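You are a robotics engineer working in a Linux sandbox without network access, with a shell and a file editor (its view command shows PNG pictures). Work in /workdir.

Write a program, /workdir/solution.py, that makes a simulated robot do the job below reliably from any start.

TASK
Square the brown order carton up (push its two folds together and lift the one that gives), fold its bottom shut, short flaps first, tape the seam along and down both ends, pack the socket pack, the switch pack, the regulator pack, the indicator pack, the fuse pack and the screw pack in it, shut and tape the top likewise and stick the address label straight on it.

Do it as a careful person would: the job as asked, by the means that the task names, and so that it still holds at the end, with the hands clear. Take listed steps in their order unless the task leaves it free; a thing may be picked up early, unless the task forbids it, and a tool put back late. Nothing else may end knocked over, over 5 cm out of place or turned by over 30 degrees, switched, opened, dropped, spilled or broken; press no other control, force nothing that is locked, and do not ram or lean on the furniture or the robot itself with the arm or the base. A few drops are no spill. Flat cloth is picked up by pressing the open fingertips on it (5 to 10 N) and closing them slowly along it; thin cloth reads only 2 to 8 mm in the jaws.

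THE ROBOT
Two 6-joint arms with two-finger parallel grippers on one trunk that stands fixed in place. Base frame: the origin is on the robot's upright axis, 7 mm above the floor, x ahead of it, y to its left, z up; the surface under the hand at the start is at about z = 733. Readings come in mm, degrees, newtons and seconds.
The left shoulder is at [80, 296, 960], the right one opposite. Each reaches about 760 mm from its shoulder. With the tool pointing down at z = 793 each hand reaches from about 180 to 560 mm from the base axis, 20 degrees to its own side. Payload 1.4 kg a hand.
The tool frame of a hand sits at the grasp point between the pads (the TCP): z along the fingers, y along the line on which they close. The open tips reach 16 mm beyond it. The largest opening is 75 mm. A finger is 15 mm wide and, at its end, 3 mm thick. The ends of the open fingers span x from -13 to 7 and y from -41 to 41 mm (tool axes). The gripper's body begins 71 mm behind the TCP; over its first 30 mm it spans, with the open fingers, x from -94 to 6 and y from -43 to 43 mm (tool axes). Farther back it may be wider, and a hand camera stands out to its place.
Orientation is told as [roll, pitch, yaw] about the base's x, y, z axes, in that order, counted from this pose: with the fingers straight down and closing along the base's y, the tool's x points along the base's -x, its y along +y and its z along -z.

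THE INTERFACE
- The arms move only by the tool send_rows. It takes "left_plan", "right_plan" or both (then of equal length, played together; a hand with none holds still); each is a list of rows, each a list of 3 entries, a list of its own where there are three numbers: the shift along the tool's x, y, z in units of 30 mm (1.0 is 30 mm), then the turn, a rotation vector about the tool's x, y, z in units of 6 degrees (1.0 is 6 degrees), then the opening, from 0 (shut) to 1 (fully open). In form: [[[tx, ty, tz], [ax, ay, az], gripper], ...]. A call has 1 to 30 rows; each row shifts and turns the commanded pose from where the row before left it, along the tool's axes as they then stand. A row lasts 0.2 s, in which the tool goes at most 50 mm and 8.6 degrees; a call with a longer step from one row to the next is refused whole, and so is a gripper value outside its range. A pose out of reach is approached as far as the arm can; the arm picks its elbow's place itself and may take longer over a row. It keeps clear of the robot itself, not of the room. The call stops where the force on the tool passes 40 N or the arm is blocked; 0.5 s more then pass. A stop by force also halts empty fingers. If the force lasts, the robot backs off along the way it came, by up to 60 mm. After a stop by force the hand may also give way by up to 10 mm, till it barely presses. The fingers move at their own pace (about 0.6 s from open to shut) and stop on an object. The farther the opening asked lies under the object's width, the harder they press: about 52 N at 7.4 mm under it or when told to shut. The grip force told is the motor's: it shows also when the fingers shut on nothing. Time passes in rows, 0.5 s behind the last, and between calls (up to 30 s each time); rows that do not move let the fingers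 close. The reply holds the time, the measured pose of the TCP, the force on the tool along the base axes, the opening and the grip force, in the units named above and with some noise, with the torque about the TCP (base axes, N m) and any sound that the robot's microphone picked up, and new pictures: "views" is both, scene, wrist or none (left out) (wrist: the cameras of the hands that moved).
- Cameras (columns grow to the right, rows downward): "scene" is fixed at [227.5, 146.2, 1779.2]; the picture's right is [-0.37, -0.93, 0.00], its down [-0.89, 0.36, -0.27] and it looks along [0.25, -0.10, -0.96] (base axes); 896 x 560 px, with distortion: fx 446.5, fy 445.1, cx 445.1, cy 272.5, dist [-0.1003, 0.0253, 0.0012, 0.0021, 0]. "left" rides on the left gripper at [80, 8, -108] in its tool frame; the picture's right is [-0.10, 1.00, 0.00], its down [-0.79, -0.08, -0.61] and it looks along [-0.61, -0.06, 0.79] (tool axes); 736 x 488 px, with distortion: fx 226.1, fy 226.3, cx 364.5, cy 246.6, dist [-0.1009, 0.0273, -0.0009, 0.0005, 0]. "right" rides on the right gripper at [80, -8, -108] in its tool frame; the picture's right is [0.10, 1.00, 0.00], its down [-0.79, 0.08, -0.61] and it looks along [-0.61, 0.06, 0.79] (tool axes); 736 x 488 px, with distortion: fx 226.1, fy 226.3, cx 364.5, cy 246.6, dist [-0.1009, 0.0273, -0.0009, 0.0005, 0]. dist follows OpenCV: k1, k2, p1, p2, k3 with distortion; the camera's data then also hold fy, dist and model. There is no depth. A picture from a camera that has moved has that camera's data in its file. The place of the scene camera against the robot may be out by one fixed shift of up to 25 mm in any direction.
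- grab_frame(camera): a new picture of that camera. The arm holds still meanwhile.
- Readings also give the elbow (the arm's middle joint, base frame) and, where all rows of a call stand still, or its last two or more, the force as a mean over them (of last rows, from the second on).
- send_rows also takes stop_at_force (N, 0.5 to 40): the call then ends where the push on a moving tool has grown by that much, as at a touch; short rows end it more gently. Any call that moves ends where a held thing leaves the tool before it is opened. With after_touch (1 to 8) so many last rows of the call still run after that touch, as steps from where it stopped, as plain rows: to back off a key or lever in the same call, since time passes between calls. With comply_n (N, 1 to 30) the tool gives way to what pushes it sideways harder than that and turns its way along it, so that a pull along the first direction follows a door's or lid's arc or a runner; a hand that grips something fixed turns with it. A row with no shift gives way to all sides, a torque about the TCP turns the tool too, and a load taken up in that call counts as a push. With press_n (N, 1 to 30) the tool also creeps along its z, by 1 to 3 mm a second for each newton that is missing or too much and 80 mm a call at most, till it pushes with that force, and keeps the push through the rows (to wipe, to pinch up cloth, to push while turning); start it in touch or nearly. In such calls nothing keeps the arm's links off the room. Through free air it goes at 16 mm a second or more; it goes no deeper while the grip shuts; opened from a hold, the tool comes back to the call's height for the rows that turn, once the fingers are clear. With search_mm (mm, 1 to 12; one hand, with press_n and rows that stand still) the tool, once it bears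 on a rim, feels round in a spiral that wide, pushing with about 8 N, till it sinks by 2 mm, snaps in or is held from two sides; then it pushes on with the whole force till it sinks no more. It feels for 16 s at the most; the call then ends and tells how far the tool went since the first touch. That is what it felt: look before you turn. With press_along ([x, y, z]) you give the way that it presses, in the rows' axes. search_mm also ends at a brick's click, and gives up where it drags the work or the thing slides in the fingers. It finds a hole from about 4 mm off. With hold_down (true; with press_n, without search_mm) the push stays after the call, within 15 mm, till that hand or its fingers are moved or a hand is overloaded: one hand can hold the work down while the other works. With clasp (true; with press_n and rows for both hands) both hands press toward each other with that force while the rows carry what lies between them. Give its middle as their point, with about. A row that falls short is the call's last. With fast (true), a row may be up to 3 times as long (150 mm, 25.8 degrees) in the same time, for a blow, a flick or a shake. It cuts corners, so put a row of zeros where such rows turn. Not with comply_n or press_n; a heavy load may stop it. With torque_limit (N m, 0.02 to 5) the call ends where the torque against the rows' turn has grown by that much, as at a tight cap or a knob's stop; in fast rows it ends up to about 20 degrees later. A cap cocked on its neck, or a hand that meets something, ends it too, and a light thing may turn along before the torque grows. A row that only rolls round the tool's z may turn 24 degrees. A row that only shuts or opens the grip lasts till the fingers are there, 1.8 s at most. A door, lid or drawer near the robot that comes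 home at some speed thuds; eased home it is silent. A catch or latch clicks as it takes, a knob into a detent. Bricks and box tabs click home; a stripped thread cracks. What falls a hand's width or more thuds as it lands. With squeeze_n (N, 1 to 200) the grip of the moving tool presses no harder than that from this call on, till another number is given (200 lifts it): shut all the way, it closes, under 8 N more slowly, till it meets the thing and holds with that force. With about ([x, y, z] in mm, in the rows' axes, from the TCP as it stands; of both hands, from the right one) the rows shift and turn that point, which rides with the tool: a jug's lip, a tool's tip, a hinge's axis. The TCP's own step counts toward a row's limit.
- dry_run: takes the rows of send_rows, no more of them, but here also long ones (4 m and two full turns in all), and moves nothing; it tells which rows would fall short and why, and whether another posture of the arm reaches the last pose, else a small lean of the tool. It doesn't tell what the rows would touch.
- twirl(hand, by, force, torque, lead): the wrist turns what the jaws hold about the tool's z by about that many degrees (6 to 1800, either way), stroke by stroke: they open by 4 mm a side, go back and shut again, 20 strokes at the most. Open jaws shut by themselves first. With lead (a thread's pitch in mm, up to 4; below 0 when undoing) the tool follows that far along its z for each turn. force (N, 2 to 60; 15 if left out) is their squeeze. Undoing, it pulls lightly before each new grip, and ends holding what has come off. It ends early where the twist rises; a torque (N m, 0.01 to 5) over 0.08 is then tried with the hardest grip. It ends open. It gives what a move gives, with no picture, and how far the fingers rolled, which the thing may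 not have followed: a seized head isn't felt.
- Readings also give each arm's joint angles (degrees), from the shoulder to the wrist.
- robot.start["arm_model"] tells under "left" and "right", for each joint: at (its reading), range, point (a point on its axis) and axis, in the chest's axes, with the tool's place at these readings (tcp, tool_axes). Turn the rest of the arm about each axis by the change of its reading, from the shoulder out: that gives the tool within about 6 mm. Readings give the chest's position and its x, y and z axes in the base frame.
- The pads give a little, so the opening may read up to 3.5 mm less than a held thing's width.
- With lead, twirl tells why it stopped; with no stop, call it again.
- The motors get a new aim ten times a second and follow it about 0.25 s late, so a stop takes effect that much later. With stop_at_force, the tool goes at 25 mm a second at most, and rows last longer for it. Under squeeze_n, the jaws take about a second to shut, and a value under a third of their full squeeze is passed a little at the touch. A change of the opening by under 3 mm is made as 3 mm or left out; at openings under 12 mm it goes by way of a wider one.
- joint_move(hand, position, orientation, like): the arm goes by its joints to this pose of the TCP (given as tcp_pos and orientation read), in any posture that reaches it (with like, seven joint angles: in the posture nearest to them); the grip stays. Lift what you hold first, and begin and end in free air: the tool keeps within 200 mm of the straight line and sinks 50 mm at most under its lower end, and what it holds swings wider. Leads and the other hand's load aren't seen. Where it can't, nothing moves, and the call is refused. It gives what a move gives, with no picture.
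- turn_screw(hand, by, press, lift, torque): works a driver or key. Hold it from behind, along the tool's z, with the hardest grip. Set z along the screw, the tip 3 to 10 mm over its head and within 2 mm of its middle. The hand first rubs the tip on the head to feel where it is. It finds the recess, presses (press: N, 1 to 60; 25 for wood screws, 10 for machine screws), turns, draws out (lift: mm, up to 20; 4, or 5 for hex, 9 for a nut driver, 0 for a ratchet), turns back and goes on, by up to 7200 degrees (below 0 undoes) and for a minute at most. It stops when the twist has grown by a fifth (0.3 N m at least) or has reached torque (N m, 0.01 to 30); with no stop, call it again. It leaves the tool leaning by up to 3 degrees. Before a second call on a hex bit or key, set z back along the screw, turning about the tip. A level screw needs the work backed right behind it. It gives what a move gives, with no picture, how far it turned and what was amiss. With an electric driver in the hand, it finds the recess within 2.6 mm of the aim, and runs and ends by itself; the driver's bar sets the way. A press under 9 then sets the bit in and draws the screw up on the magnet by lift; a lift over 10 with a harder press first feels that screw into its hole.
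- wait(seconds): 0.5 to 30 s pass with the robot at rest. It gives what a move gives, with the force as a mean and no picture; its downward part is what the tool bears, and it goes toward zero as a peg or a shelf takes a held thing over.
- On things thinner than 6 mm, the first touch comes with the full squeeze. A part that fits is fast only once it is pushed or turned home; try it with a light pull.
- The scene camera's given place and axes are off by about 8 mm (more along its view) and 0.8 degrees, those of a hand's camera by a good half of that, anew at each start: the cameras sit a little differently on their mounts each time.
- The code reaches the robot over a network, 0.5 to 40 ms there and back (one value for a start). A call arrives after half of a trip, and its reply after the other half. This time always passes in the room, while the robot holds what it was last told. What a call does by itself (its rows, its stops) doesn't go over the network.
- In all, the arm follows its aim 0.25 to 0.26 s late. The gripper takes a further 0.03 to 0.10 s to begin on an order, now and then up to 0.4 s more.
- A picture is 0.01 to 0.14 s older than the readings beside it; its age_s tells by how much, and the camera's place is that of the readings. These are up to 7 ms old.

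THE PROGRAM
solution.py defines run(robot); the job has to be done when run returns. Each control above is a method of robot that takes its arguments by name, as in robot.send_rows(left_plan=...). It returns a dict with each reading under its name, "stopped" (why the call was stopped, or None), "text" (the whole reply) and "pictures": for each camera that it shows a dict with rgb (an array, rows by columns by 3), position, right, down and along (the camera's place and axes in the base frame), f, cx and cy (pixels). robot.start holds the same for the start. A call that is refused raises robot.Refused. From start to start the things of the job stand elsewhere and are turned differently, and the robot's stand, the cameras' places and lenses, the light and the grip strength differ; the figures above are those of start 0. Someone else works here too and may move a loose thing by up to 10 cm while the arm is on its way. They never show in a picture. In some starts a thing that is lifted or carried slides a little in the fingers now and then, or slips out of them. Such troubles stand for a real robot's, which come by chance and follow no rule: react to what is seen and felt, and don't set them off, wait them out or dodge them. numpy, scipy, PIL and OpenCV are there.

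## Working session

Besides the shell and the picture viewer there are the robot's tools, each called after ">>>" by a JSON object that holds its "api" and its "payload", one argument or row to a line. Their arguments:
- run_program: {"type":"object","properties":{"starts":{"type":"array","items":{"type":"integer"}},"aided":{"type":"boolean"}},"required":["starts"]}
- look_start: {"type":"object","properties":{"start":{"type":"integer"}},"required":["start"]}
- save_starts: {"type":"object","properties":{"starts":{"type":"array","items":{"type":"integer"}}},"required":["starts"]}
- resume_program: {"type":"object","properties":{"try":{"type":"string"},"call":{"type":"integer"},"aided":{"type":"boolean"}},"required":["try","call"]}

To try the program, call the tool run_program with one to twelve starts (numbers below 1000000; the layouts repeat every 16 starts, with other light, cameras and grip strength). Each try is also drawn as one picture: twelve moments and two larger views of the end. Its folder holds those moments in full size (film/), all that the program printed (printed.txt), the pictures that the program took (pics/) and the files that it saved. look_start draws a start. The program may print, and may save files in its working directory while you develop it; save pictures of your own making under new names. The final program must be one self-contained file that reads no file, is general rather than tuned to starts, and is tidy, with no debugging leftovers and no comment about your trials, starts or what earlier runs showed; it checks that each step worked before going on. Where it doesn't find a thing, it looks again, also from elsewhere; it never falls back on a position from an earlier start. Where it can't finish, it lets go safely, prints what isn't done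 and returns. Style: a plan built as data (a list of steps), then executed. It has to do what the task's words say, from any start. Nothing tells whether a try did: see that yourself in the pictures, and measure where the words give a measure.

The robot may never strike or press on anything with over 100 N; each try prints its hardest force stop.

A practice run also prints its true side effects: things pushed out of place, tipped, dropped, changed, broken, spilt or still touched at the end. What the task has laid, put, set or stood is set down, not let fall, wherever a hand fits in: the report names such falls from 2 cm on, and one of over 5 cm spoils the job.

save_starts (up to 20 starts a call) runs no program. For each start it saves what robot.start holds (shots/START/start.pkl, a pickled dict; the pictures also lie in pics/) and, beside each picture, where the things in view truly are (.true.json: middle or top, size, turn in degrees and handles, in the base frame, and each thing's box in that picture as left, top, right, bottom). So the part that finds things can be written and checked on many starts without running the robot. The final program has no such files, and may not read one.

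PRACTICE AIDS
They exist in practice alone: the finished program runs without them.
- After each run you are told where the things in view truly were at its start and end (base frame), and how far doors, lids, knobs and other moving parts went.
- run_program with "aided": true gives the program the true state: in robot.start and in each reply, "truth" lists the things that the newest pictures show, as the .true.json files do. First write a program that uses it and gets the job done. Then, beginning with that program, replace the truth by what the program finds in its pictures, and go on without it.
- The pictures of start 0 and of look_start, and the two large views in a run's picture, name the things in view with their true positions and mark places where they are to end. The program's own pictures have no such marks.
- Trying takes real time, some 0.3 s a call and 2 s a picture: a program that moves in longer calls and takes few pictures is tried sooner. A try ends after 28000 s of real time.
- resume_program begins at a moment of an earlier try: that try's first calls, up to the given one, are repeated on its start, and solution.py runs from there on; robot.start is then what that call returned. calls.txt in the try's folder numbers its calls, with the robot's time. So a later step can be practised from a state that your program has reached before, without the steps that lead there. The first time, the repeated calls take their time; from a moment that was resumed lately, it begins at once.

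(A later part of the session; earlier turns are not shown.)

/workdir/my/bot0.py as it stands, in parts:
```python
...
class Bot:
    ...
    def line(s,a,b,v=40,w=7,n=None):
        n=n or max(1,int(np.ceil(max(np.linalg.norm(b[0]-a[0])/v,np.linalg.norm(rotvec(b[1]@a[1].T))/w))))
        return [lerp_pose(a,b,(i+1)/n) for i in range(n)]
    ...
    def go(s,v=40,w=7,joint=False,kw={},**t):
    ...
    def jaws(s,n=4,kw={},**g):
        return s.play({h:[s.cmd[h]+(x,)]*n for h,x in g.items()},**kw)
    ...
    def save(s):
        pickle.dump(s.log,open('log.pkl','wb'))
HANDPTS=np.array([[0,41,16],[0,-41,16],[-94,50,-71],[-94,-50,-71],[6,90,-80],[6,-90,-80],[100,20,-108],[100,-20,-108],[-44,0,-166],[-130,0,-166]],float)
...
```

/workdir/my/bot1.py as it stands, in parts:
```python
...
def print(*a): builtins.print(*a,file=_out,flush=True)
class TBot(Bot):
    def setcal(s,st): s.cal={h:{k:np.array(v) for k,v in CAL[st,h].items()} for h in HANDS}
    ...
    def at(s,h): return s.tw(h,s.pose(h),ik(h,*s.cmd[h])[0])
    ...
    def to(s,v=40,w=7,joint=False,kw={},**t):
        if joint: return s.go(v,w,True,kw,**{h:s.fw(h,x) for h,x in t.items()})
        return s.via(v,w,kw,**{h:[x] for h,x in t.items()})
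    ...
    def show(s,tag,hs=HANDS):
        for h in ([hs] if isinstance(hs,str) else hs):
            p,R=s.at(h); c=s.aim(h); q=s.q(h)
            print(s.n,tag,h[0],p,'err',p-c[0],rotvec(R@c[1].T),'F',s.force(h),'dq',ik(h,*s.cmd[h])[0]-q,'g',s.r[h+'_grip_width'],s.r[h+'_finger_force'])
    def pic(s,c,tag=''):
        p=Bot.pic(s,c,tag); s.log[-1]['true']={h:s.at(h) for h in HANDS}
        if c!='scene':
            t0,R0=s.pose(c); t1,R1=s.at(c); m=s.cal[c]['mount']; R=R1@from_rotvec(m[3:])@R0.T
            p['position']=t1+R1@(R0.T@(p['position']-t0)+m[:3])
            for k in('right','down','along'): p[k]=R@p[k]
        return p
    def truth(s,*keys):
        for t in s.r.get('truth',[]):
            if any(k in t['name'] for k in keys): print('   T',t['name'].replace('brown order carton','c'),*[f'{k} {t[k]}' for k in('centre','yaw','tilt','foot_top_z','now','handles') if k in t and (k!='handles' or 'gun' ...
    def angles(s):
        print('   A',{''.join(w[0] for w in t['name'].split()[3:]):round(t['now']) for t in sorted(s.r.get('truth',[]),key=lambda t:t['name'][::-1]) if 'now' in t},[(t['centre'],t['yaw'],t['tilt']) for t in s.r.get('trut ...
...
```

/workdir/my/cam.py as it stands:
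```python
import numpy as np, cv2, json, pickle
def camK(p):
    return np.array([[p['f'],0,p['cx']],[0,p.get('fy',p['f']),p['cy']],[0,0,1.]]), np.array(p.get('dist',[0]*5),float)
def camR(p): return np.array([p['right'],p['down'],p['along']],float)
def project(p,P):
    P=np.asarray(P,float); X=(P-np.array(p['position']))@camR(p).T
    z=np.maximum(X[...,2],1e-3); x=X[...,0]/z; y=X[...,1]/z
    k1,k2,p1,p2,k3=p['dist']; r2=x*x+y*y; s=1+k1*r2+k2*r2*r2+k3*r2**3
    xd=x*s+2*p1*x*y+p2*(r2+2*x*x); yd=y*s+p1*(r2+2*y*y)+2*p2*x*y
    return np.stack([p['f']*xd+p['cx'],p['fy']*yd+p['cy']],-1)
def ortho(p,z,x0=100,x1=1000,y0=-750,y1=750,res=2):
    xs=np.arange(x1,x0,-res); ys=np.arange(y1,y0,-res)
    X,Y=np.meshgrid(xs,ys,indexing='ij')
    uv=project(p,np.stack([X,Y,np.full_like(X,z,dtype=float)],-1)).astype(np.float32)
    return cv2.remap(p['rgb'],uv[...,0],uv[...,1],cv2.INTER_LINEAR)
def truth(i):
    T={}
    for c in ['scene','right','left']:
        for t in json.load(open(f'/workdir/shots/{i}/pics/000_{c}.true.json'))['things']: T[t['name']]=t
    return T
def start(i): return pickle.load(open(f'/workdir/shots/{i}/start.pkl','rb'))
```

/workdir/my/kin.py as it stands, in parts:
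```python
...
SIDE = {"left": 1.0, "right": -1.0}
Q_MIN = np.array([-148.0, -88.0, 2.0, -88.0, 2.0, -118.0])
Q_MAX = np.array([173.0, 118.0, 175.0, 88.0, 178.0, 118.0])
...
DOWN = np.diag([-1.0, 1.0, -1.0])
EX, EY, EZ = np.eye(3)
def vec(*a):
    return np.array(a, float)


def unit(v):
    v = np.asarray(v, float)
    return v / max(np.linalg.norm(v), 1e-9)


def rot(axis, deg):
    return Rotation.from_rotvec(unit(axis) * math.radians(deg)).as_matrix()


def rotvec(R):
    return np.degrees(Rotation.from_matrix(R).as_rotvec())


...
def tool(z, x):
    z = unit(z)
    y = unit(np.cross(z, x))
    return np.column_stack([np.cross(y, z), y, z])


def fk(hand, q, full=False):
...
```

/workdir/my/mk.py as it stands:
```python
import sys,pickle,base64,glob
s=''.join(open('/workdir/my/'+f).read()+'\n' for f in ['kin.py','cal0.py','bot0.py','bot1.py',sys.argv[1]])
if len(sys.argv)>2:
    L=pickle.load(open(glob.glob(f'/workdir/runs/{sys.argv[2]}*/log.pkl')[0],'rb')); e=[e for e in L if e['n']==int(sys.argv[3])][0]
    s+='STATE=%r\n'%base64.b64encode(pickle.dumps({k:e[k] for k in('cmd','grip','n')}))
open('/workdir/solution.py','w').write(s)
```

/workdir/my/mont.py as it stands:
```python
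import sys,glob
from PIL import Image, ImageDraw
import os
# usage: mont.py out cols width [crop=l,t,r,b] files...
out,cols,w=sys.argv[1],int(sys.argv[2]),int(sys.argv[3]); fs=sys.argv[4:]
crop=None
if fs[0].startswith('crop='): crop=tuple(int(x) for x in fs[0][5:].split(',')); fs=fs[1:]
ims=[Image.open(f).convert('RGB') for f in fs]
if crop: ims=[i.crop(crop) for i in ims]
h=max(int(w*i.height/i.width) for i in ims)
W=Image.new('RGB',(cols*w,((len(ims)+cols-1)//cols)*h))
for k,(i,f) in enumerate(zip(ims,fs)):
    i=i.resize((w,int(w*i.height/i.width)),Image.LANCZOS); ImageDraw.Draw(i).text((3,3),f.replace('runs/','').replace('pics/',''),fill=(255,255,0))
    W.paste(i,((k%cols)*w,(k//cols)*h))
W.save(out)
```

View /workdir/my/m.png

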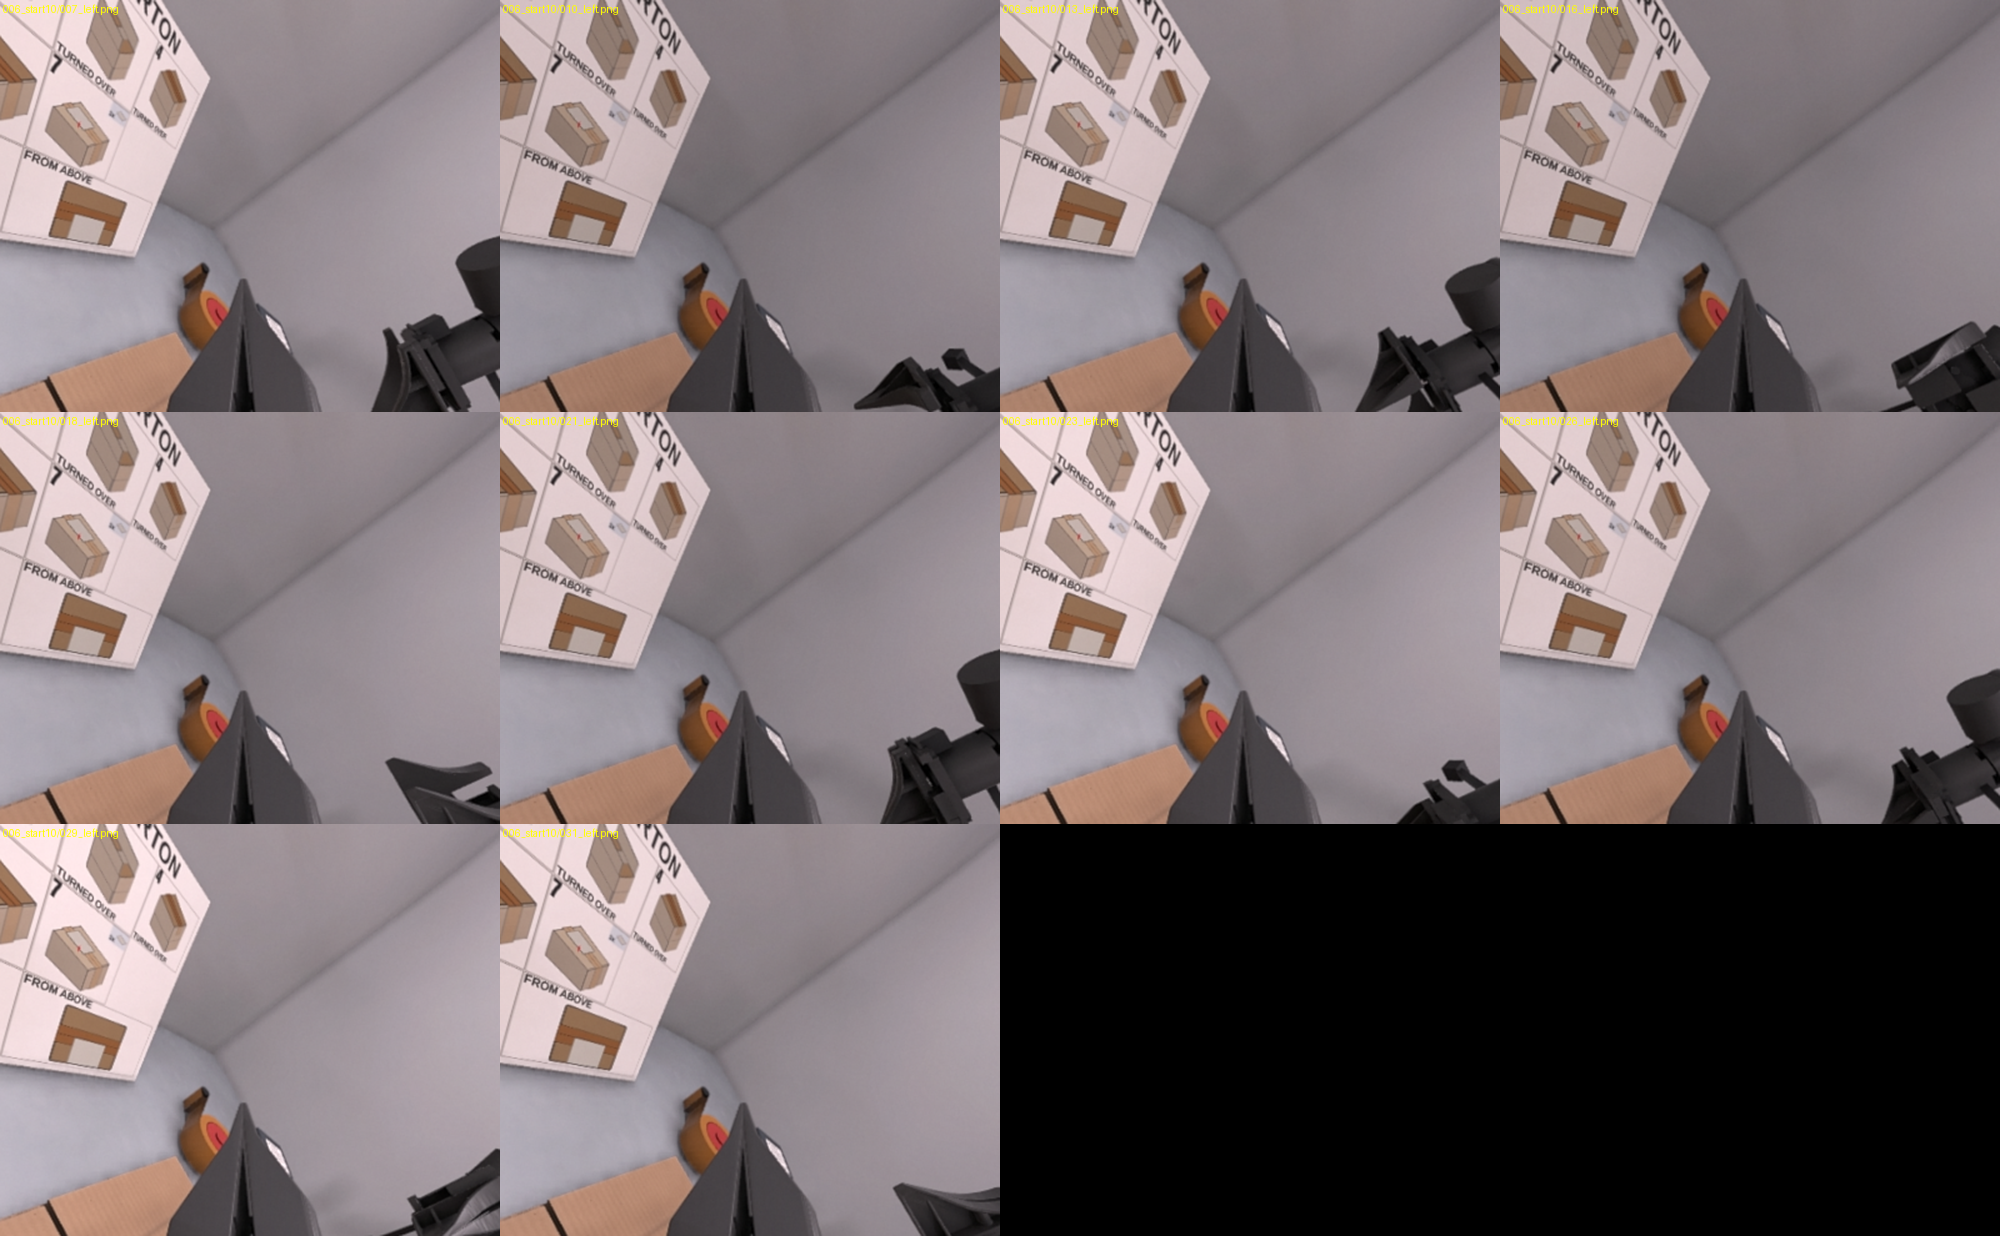

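View /workdir/my/m2.png

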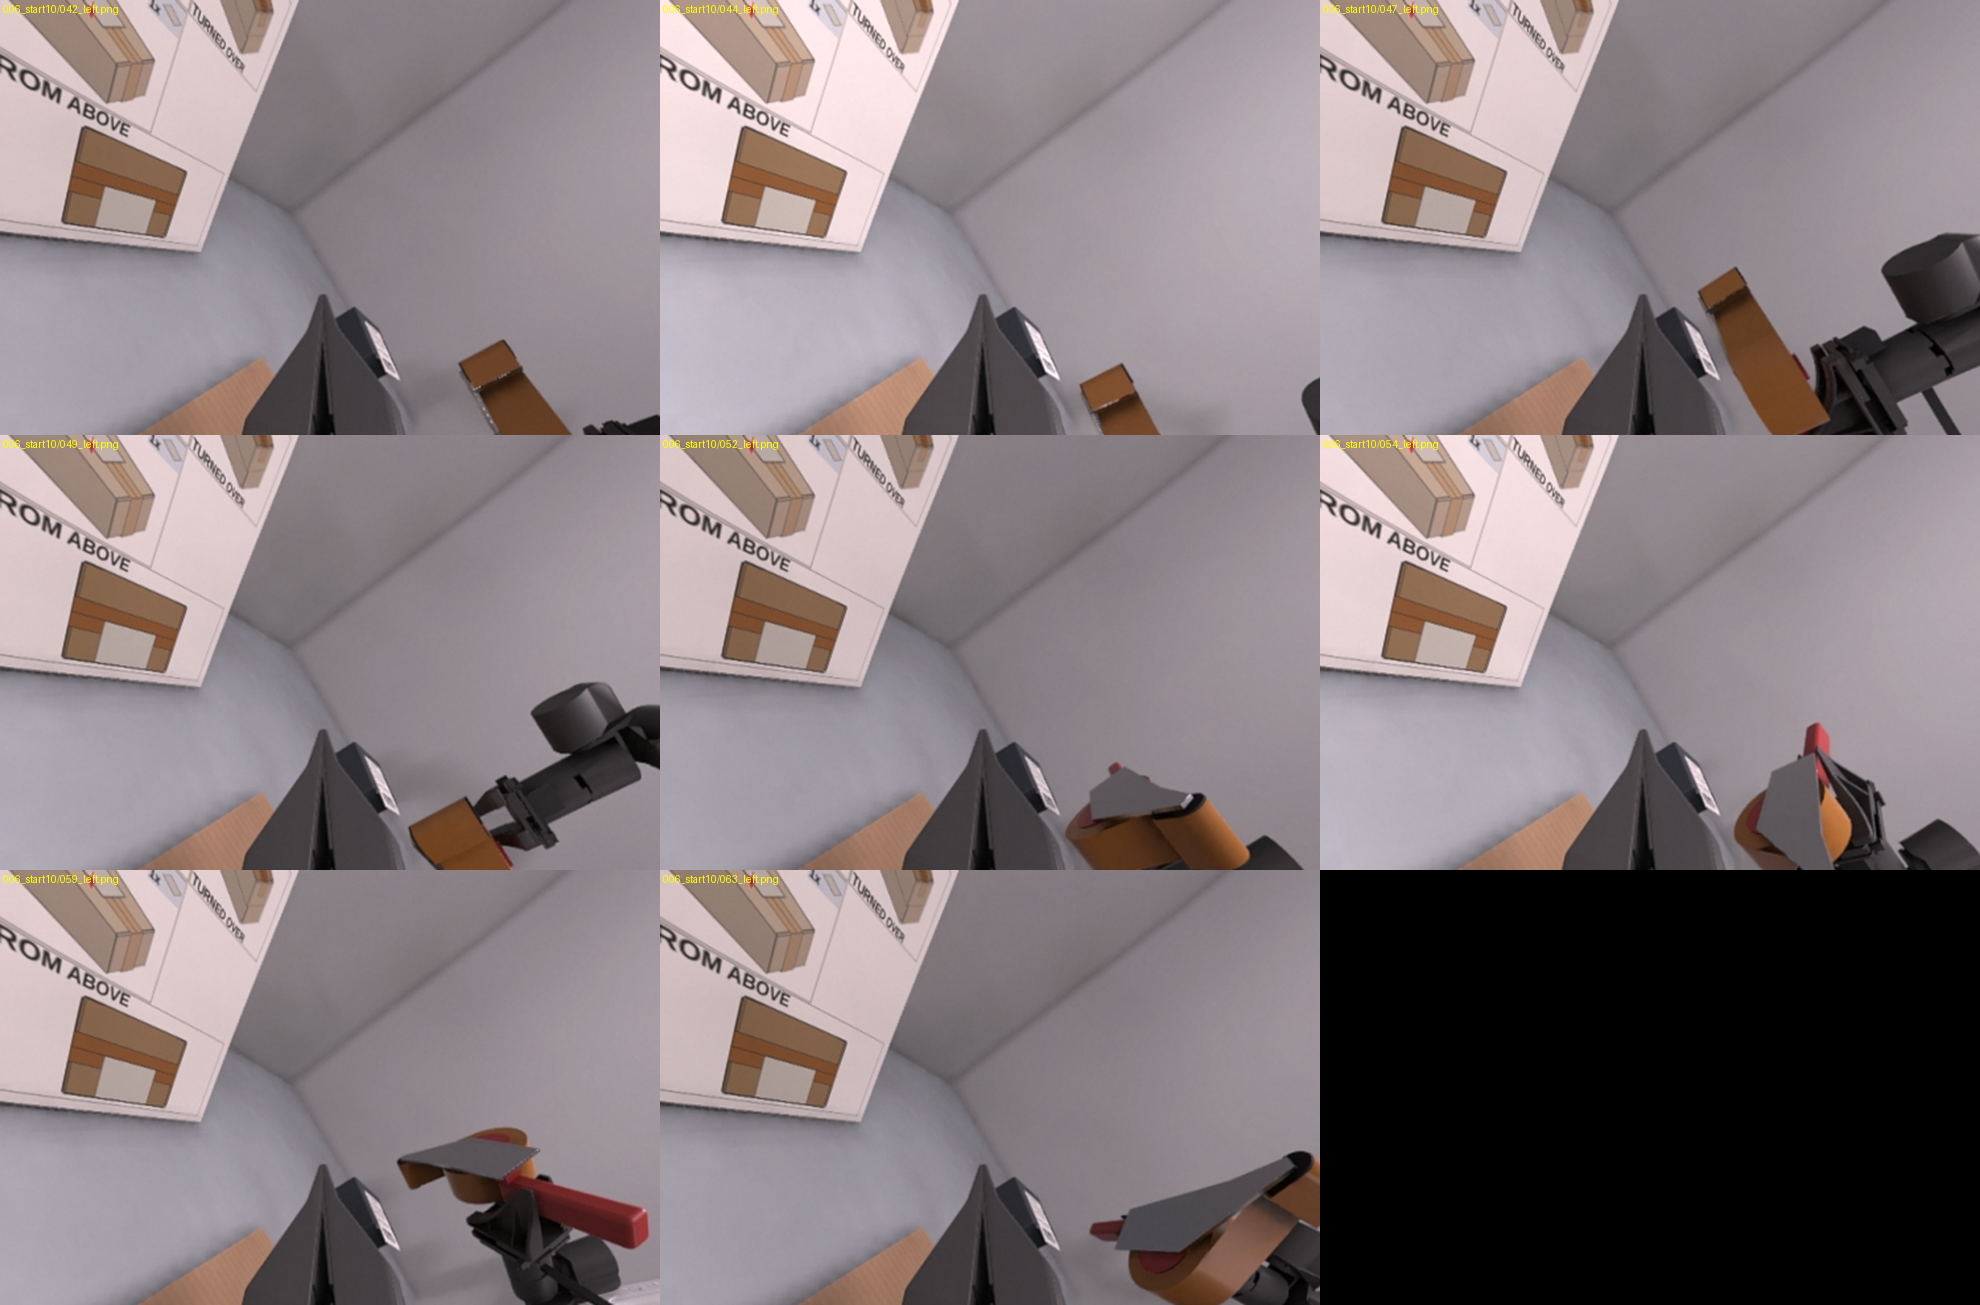

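```bash
cd /workdir/my; cat >> bot1.py <<'E'
from scipy.optimize import least_squares
def solve(h,cost,q0=(10,20,90,40,90,0),m=9):
    q0=np.clip(q0,Q_MIN+m+1,Q_MAX-m-1); lo=Q_MIN+m; lo[2]=35
    s=least_squares(lambda q:np.r_[cost(*fk(h,q)),(q-q0)*.01],np.maximum(q0,lo+1),bounds=(lo,Q_MAX-m))
    return fk(h,s.x),s.cost
def view(h,cam,target,q0=None):
    cam=np.array(cam,float); target=np.array(target,float)
    def c(p,R):
        C=p+R@vec(80,8*SIDE[h],-108)
        return np.r_[(C-cam)*.3,(unit(target-C)-R@unit([-.15,0,1]))*150,np.minimum((p+HANDPTS@R.T)[:,2]-830,0)]
    return min((solve(h,c,(10,20,90,40,90,a)) for a in(-80,0,80)),key=lambda x:x[1])[0]
E
cat > e3.py <<'E'
def main(b):
    b.setcal(10)
    b.go(joint=True,left=fk('left',[0,0,90,60,90,0]),right=fk('right',[0,10,90,60,90,0]))
    b.pic('right')
    g=b.T['red tape gun']; print(g)
    H=np.array(g['handles'][0]); R=rot(EZ,g['yaw'])@DOWN
    b.to(joint=True,left=view('left',[640,100,1060],[860,80,930])); b.pic('left')
    b.to(joint=True,left=view('left',[400,150,1000],[390,-150,1000]))
    for gr in (1,0):
      for z,x in [([0,0,-1],[-1,0,0]),([0,0,-1],[0,-1,0]),([.5,1,-.3],[0,0,-1])]:
        z=unit(z); b.to(joint=True,right=(vec(360,-150,1000)+z*50,tool(z,x),gr)); b.show('g','right'); b.pic('left','grip')
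    b.to(joint=True,right=view('right',[690,-300,950],[700,-300,760])+(1,)); b.pic('right','gun')
    b.to(joint=True,right=view('right',[580,-300,1000],[580,-300,760])); b.pic('right','gun')
    b.to(joint=True,right=(H+[0,0,90],R,1))
    b.to(v=20,right=(H+[30,0,-5],R,.8)); b.show('at','right')
    b.jaws(right=0); b.show('shut','right'); b.pic('right'); b.truth('gun')
    b.to(v=20,right=(H+[0,0,80],rot(EY,-15)@R)); b.show('up','right'); b.truth('gun')
    b.to(v=20,right=([330,-230,960],R))
    for p,z,x in [([400,-100,1000],[.5,1,0],[-1,0,0]),([400,-100,1000],[.6,1,0],[-1,0,1]),([380,-150,950],[0,0,-1],[-1,0,0]),([420,-230,930],[0,0,-1],[-.3,-1,0])]:
        P=solve('right',lambda p1,R1:np.r_[p1-p,rotvec(R1@tool(z,x).T)*3])[0]
        b.to(joint=True,v=25,w=6,right=P); b.show('g','right')
        p,R=b.at('right'); N=p-R[:,0]*170
        b.to(joint=True,left=view('left',N+[-40,210,20],N))
        b.pic('left','gun'); b.truth('gun')
        b.to(joint=True,left=view('left',[400,250,1000],[390,-150,1000]))
E
python3 mk.py e3.py
```

```text
(no output)
```

>>> {"api": "run_program", "payload": {
  "starts": [10],
  "aided": true
}}

```text
start 10: the program ran to its end; ended at 90 s after 43 calls; force stops 0; side effects: do gun is still touched; picture: runs/007_start10/film.png
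truly, at the start (base frame, mm): brown order carton middle [489.0, 69.0, 736.0], turned -88.0 degrees; socket pack middle [602.0, 272.0, 756.0], turned 158.0 degrees; brown order carton inside top [442.0, 67.0, 813.0], turned -88.0 degrees; switch pack middle [410.0, 289.0, 756.0], turned -162.0 degrees; regulator pack middle [705.0, 265.0, 755.0], turned -99.0 degrees; indicator pack middle [496.0, 355.0, 748.0], turned 168.0 degrees; fuse pack middle [696.0, 123.0, 750.0], turned -18.0 degrees; screw pack middle [704.0, 338.0, 749.0], turned 59.0 degrees; address label middle [525.0, -463.0, 810.0], turned -125.0 degrees; brown order carton back bottom flap middle [404.0, -84.0, 745.0], turned to 0.0 degrees (shut 90.0, open 0.0); brown order carton front bottom flap middle [397.0, 65.0, 736.0], turned to 0.0 degrees (shut 90.0, open 0.0); brown order carton right bottom flap middle [409.0, -119.0, 739.0], turned to -0.0 degrees (shut 90.0, open 0.0); brown order carton left bottom flap middle [400.0, 101.0, 743.0], turned to 0.0 degrees (shut 90.0, open 0.0); brown order carton back wall middle [495.0, -81.0, 745.0], turned to 178.0 degrees (shut 90.0, open 0.0); brown order carton left wall middle [487.0, 104.0, 743.0], turned to 2.0 degrees (shut 90.0, open 0.0); brown order carton back top flap middle [586.0, -77.0, 745.0], turned to 0.0 degrees (shut 90.0, open 0.0)
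truly, at the end (base frame, mm): brown order carton middle [489.0, 69.0, 736.0], turned -88.0 degrees; socket pack middle [602.0, 272.0, 756.0], turned 158.0 degrees; brown order carton inside top [442.0, 67.0, 813.0], turned -88.0 degrees; switch pack middle [410.0, 289.0, 756.0], turned -162.0 degrees; regulator pack middle [705.0, 265.0, 755.0], turned -99.0 degrees; indicator pack middle [496.0, 355.0, 748.0], turned 168.0 degrees; fuse pack middle [696.0, 123.0, 750.0], turned -18.0 degrees; screw pack middle [704.0, 338.0, 749.0], turned 59.0 degrees; address label middle [525.0, -463.0, 810.0], turned -125.0 degrees; red tape gun middle [414.0, -164.0, 916.0], turned 73.0 degrees; brown order carton back bottom flap middle [404.0, -84.0, 745.0], turned to 0.0 degrees (shut 90.0, open 0.0); brown order carton right wall middle [496.0, -116.0, 739.0], turned to 2.0 degrees (shut 90.0, open 0.0); brown order carton back wall middle [495.0, -81.0, 745.0], turned to 178.0 degrees (shut 90.0, open 0.0); brown order carton right top flap middle [584.0, -112.0, 739.0], turned to -0.0 degrees (shut 90.0, open 0.0); brown order carton left bottom flap middle [400.0, 101.0, 743.0], turned to 0.0 degrees (shut 90.0, open 0.0); brown order carton back top flap middle [586.0, -77.0, 745.0], turned to 0.0 degrees (shut 90.0, open 0.0)
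truly, parts that move: brown order carton back bottom flap turns from 90 (shut) to 0 (open) degrees: 0 at the start, 0 to 0 on the way, 0 at the end; brown order carton front bottom flap turns from 90 (shut) to 0 (open) degrees: 0 at the start, 0 to 0 on the way, 0 at the end; brown order carton right bottom flap turns from 90 (shut) to 0 (open) degrees: -0 at the start, -0 to -0 on the way, -0 at the end; brown order carton left bottom flap turns from 90 (shut) to 0 (open) degrees: 0 at the start, 0 to 0 on the way, 0 at the end; brown order carton back wall turns from 90 (shut) to 0 (open) degrees: 178 at the start, 178 to 178 on the way, 178 at the end; brown order carton left wall turns from 90 (shut) to 0 (open) degrees: 2 at the start, 2 to 2 on the way, 2 at the end; brown order carton back top flap turns from 90 (shut) to 0 (open) degrees: 0 at the start, 0 to 0 on the way, 0 at the end; brown order carton right wall turns from 90 (shut) to 0 (open) degrees: 2 at the start, 2 to 2 on the way, 2 at the end
```

```bash
cd /workdir; D=runs/007_start10; grep -c '!' $D/out.txt; python3 my/mont.py my/m.png 3 600 crop=170,0,570,300 $(ls $D/pics/*left.png | tail -n +3 | head -6); python3 my/mont.py my/m2.png 3 660 crop=170,20,570,300 $(ls $D/pics/*left.png | tail -n 4) $(ls $D/pics/*right.png | tail -n 3|head -2)
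```

```text
1
```

View /workdir/my/m.png

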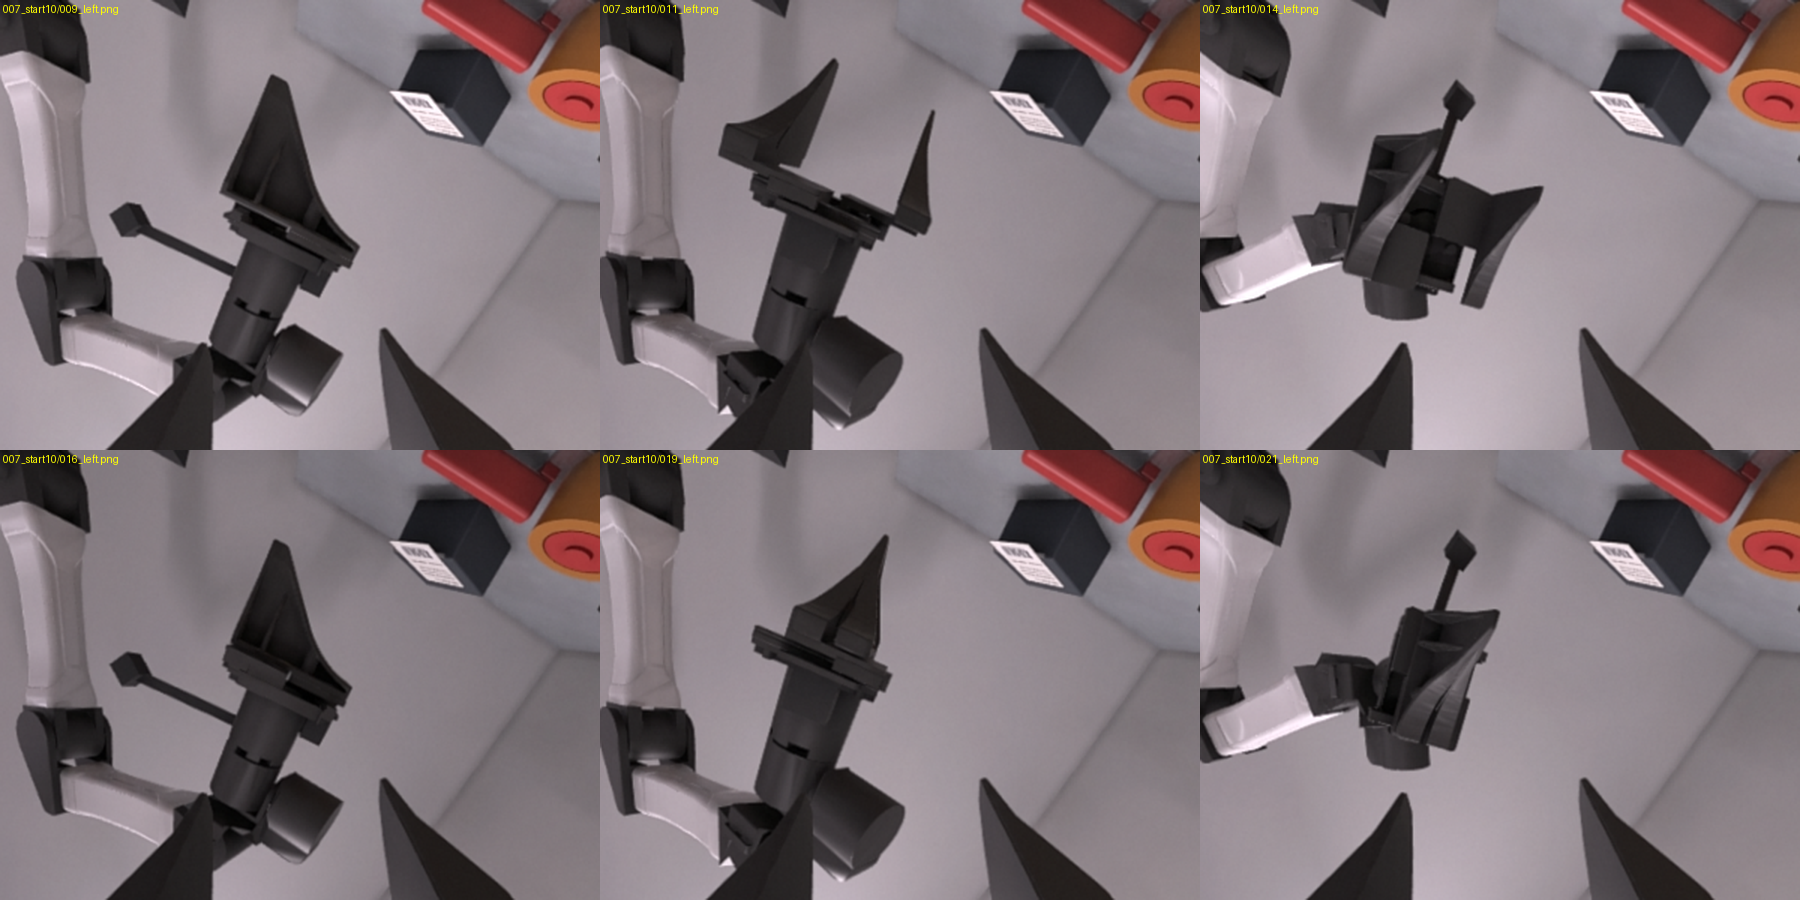

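View /workdir/my/m2.png

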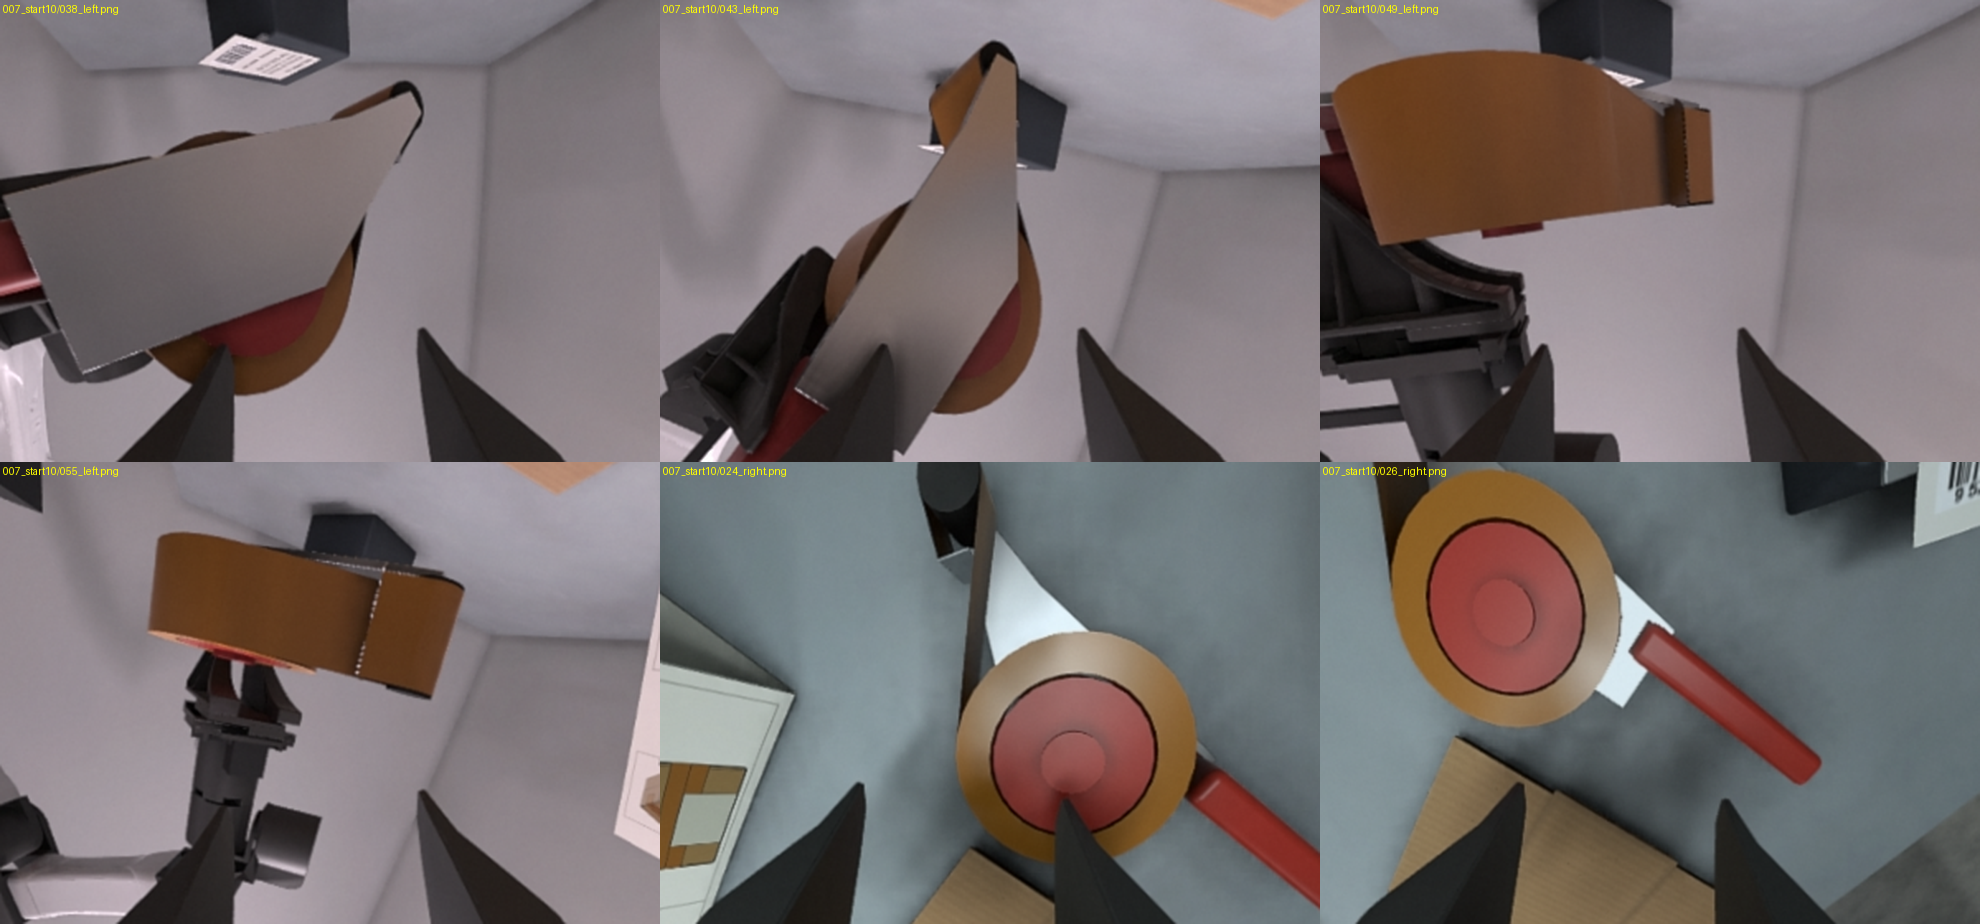

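```bash
cd /workdir/my; cat >> cam.py <<'E'
def plane(p,O,U,V,u0,u1,v0,v1,k=3,grid=20):
    us=np.arange(u0,u1,1/k); vs=np.arange(v1,v0,-1/k)
    A,B=np.meshgrid(us,vs)
    uv=project(p,O+A[...,None]*U+B[...,None]*V).astype(np.float32)
    im=cv2.remap(p['rgb'],uv[...,0],uv[...,1],cv2.INTER_CUBIC); im=(255*(im/255)**.75).astype(np.uint8); g=im.copy()
    for u in range(-(-u0//grid)*grid,u1,grid):
        cv2.line(g,(int((u-u0)*k),0),(int((u-u0)*k),5000),(0,255,255),1); cv2.putText(im,str(u),(int((u-u0)*k)+1,10),0,.35,(0,0,255))
    for v in range(-(-v0//grid)*grid,v1,grid):
        cv2.line(g,(0,int((v1-v)*k)),(5000,int((v1-v)*k)),(0,255,255),1); cv2.putText(im,str(v),(0,int((v1-v)*k)-1),0,.35,(0,0,255))
    return cv2.addWeighted(im,.8,g,.2,0)
def stack(rows,f='/workdir/my/m.png'):
    from PIL import Image
    def hs(r):
        h=max(i.shape[0] for i in r); return np.hstack([np.pad(i,((0,h-i.shape[0]),(0,2),(0,0))) for i in r])
    R=[hs(r) for r in rows]; w=max(r.shape[1] for r in R)
    Image.fromarray(np.vstack([np.pad(r,((0,2),(0,w-r.shape[1]),(0,0))) for r in R])).save(f)
E
cat > an8.py <<'E'
from an1 import *
L=pickle.load(open('../runs/007_start10/log.pkl','rb'))
G=[e for e in L if e['tag']=='gun']; P=[e for e in L if e['tag']=='grip']
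R=rot(EZ,2); H=vec(495,-304,734)
print([t for t in G[0]['r']['truth'] if 'gun' in t['name']])
g=[t for t in G[0]['r']['truth'] if 'gun' in t['name']][0]; R=rot(EZ,g['yaw'])
r1=[plane(G[0]['r']['pictures']['right'],H+[0,0,54],R[:,0],R[:,1],40,270,-50,90,4),plane(G[1]['r']['pictures']['right'],H+[0,0,50],R[:,0],R[:,1],-80,180,-50,90,4)]
r2=[]
for i,(a,off) in [(0,(0,0)),(1,(1,-10)),(4,(1,-10))]:
    p,R=P[i]['true']['right']; c=P[i]['r']['pictures']['left']
    print(R.T@(c['position']-p))
    O=p+(R[:,1]*45 if a==0 else R[:,0]*off)
    r2.append(plane(c,O,R[:,a],R[:,2],-150 if a==0 else -100,110 if a==0 else 100,-220,30,3))
stack([r1,r2])
E
python3 an8.py
```

```text
[{'name': 'red tape gun', 'centre': [588.0, -283.0, 763.0], 'size': [307.0, 125.0, 58.0], 'yaw': 2.0, 'tilt': 0, 'foot_top_z': [734.0, 792.0], 'handles': [[495.0, -304.0, 763.0]]}]
[-43.2 302.2 -38.7]
[-304.4  -37.8  -48. ]
[-303.6  -35.4  -46.5]
```

View /workdir/my/m.png

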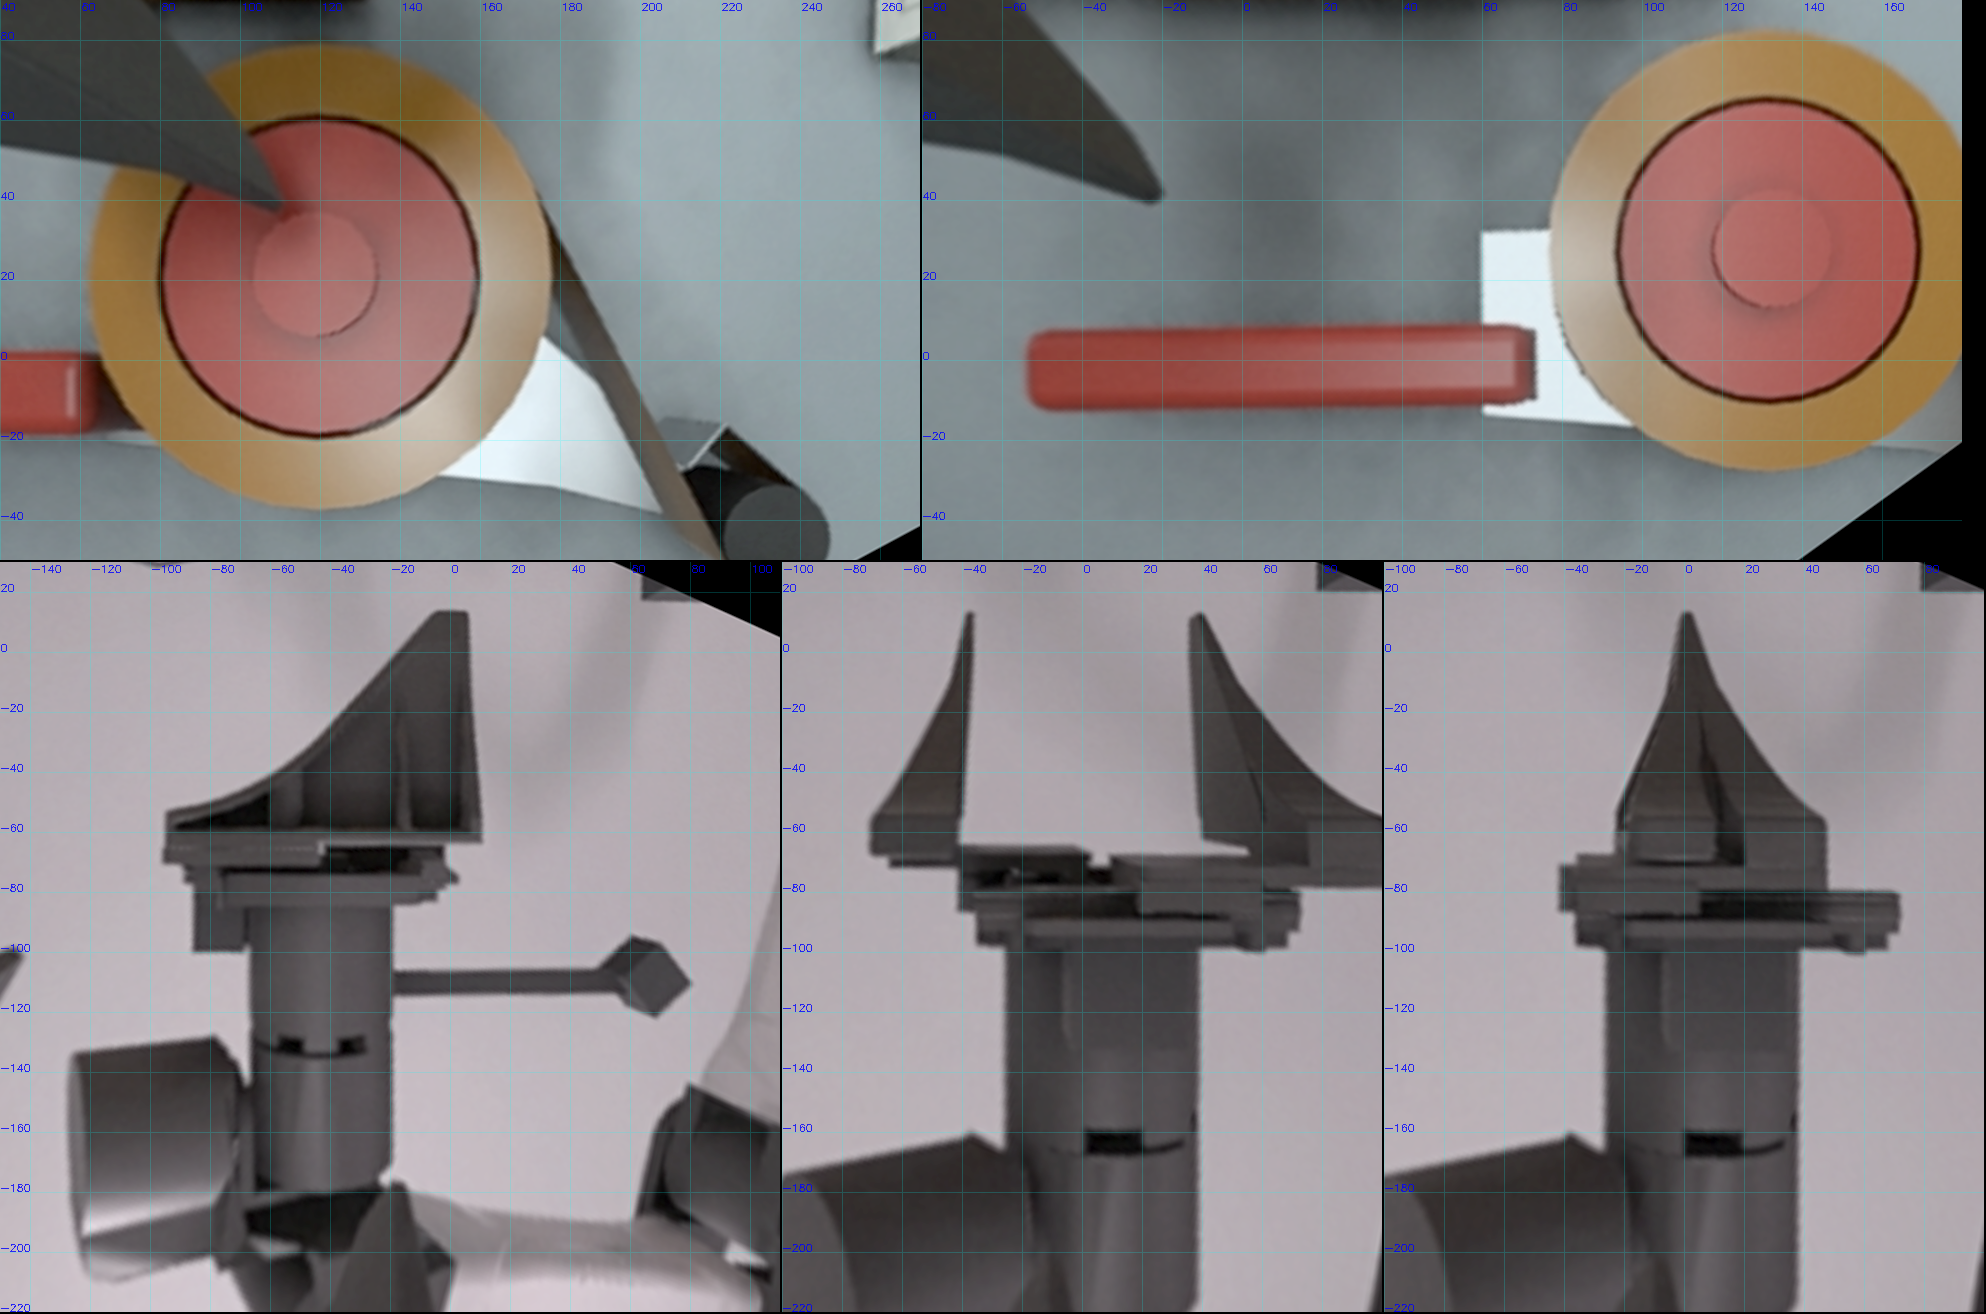

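```bash
cd /workdir/my; cat > e4.py <<'E'
def main(b):
    b.setcal(10)
    b.go(joint=True,left=fk('left',[0,0,90,60,90,0]),right=fk('right',[0,10,90,60,90,0]))
    b.pic('scene')
    O=vec(489,69,734); C=rot(EZ,-88); X,Y,Z=C.T
    W=lambda *a:O+C@vec(*a)
    tip=lambda p,R,t:(p-R@np.array(t,float),R)
    RL=tool(C@vec(.6,.15,-.8),-Y); RR=tool(C@vec(0,0,-1),-X)
    b.to(joint=True,left=tip(W(-125,0,100),RL,(0,0,15))+(0,),right=tip(W(275,-10,80),RR,(6,0,15))+(.7,))
    b.to(v=20,left=tip(W(-125,0,-6),RL,(0,0,15)),right=tip(W(275,-10,-4),RR,(6,0,15))); b.show('down')
    b.to(v=5,left=tip(W(-108,0,-6),RL,(0,0,15)),right=tip(W(252,-10,-2),RR,(6,0,15))); b.show('push'); b.pic('scene'); b.angles()
    for a in (15,30,45,60,75,90,100):
        c,s=math.cos(math.radians(a)),math.sin(math.radians(a))
        b.to(v=10,right=tip(W(110+150*c-8,-10,150*s-8),rot(X,a*.3)@RR,(6,0,15))); b.show(a); 
        if a in(45,75,100): b.pic('scene')
        b.angles()
    b.to(v=10,right=tip(W(230,-10,160),rot(X,30)@RR,(6,0,15))); b.show('off'); b.angles(); b.pic('scene')
    for i in range(3): b.jaws(n=25,right=.7); b.angles()
E
python3 mk.py e4.py; cat > last.sh <<'E'
#!/bin/bash
# usage: last.sh [cam] [cols] [width] [crop]
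D=$(ls -d /workdir/runs/* | tail -1); echo $D
cut -c1-220 $D/out.txt | tail -${N:-60}
[ -n "$1" ] && python3 /workdir/my/mont.py /workdir/my/m.png ${2:-3} ${3:-600} $4 $(ls $D/pics/*.png | grep -E "$1" | grep -v /000_)
exit 0
E
chmod +x last.sh
```

```text
(no output)
```

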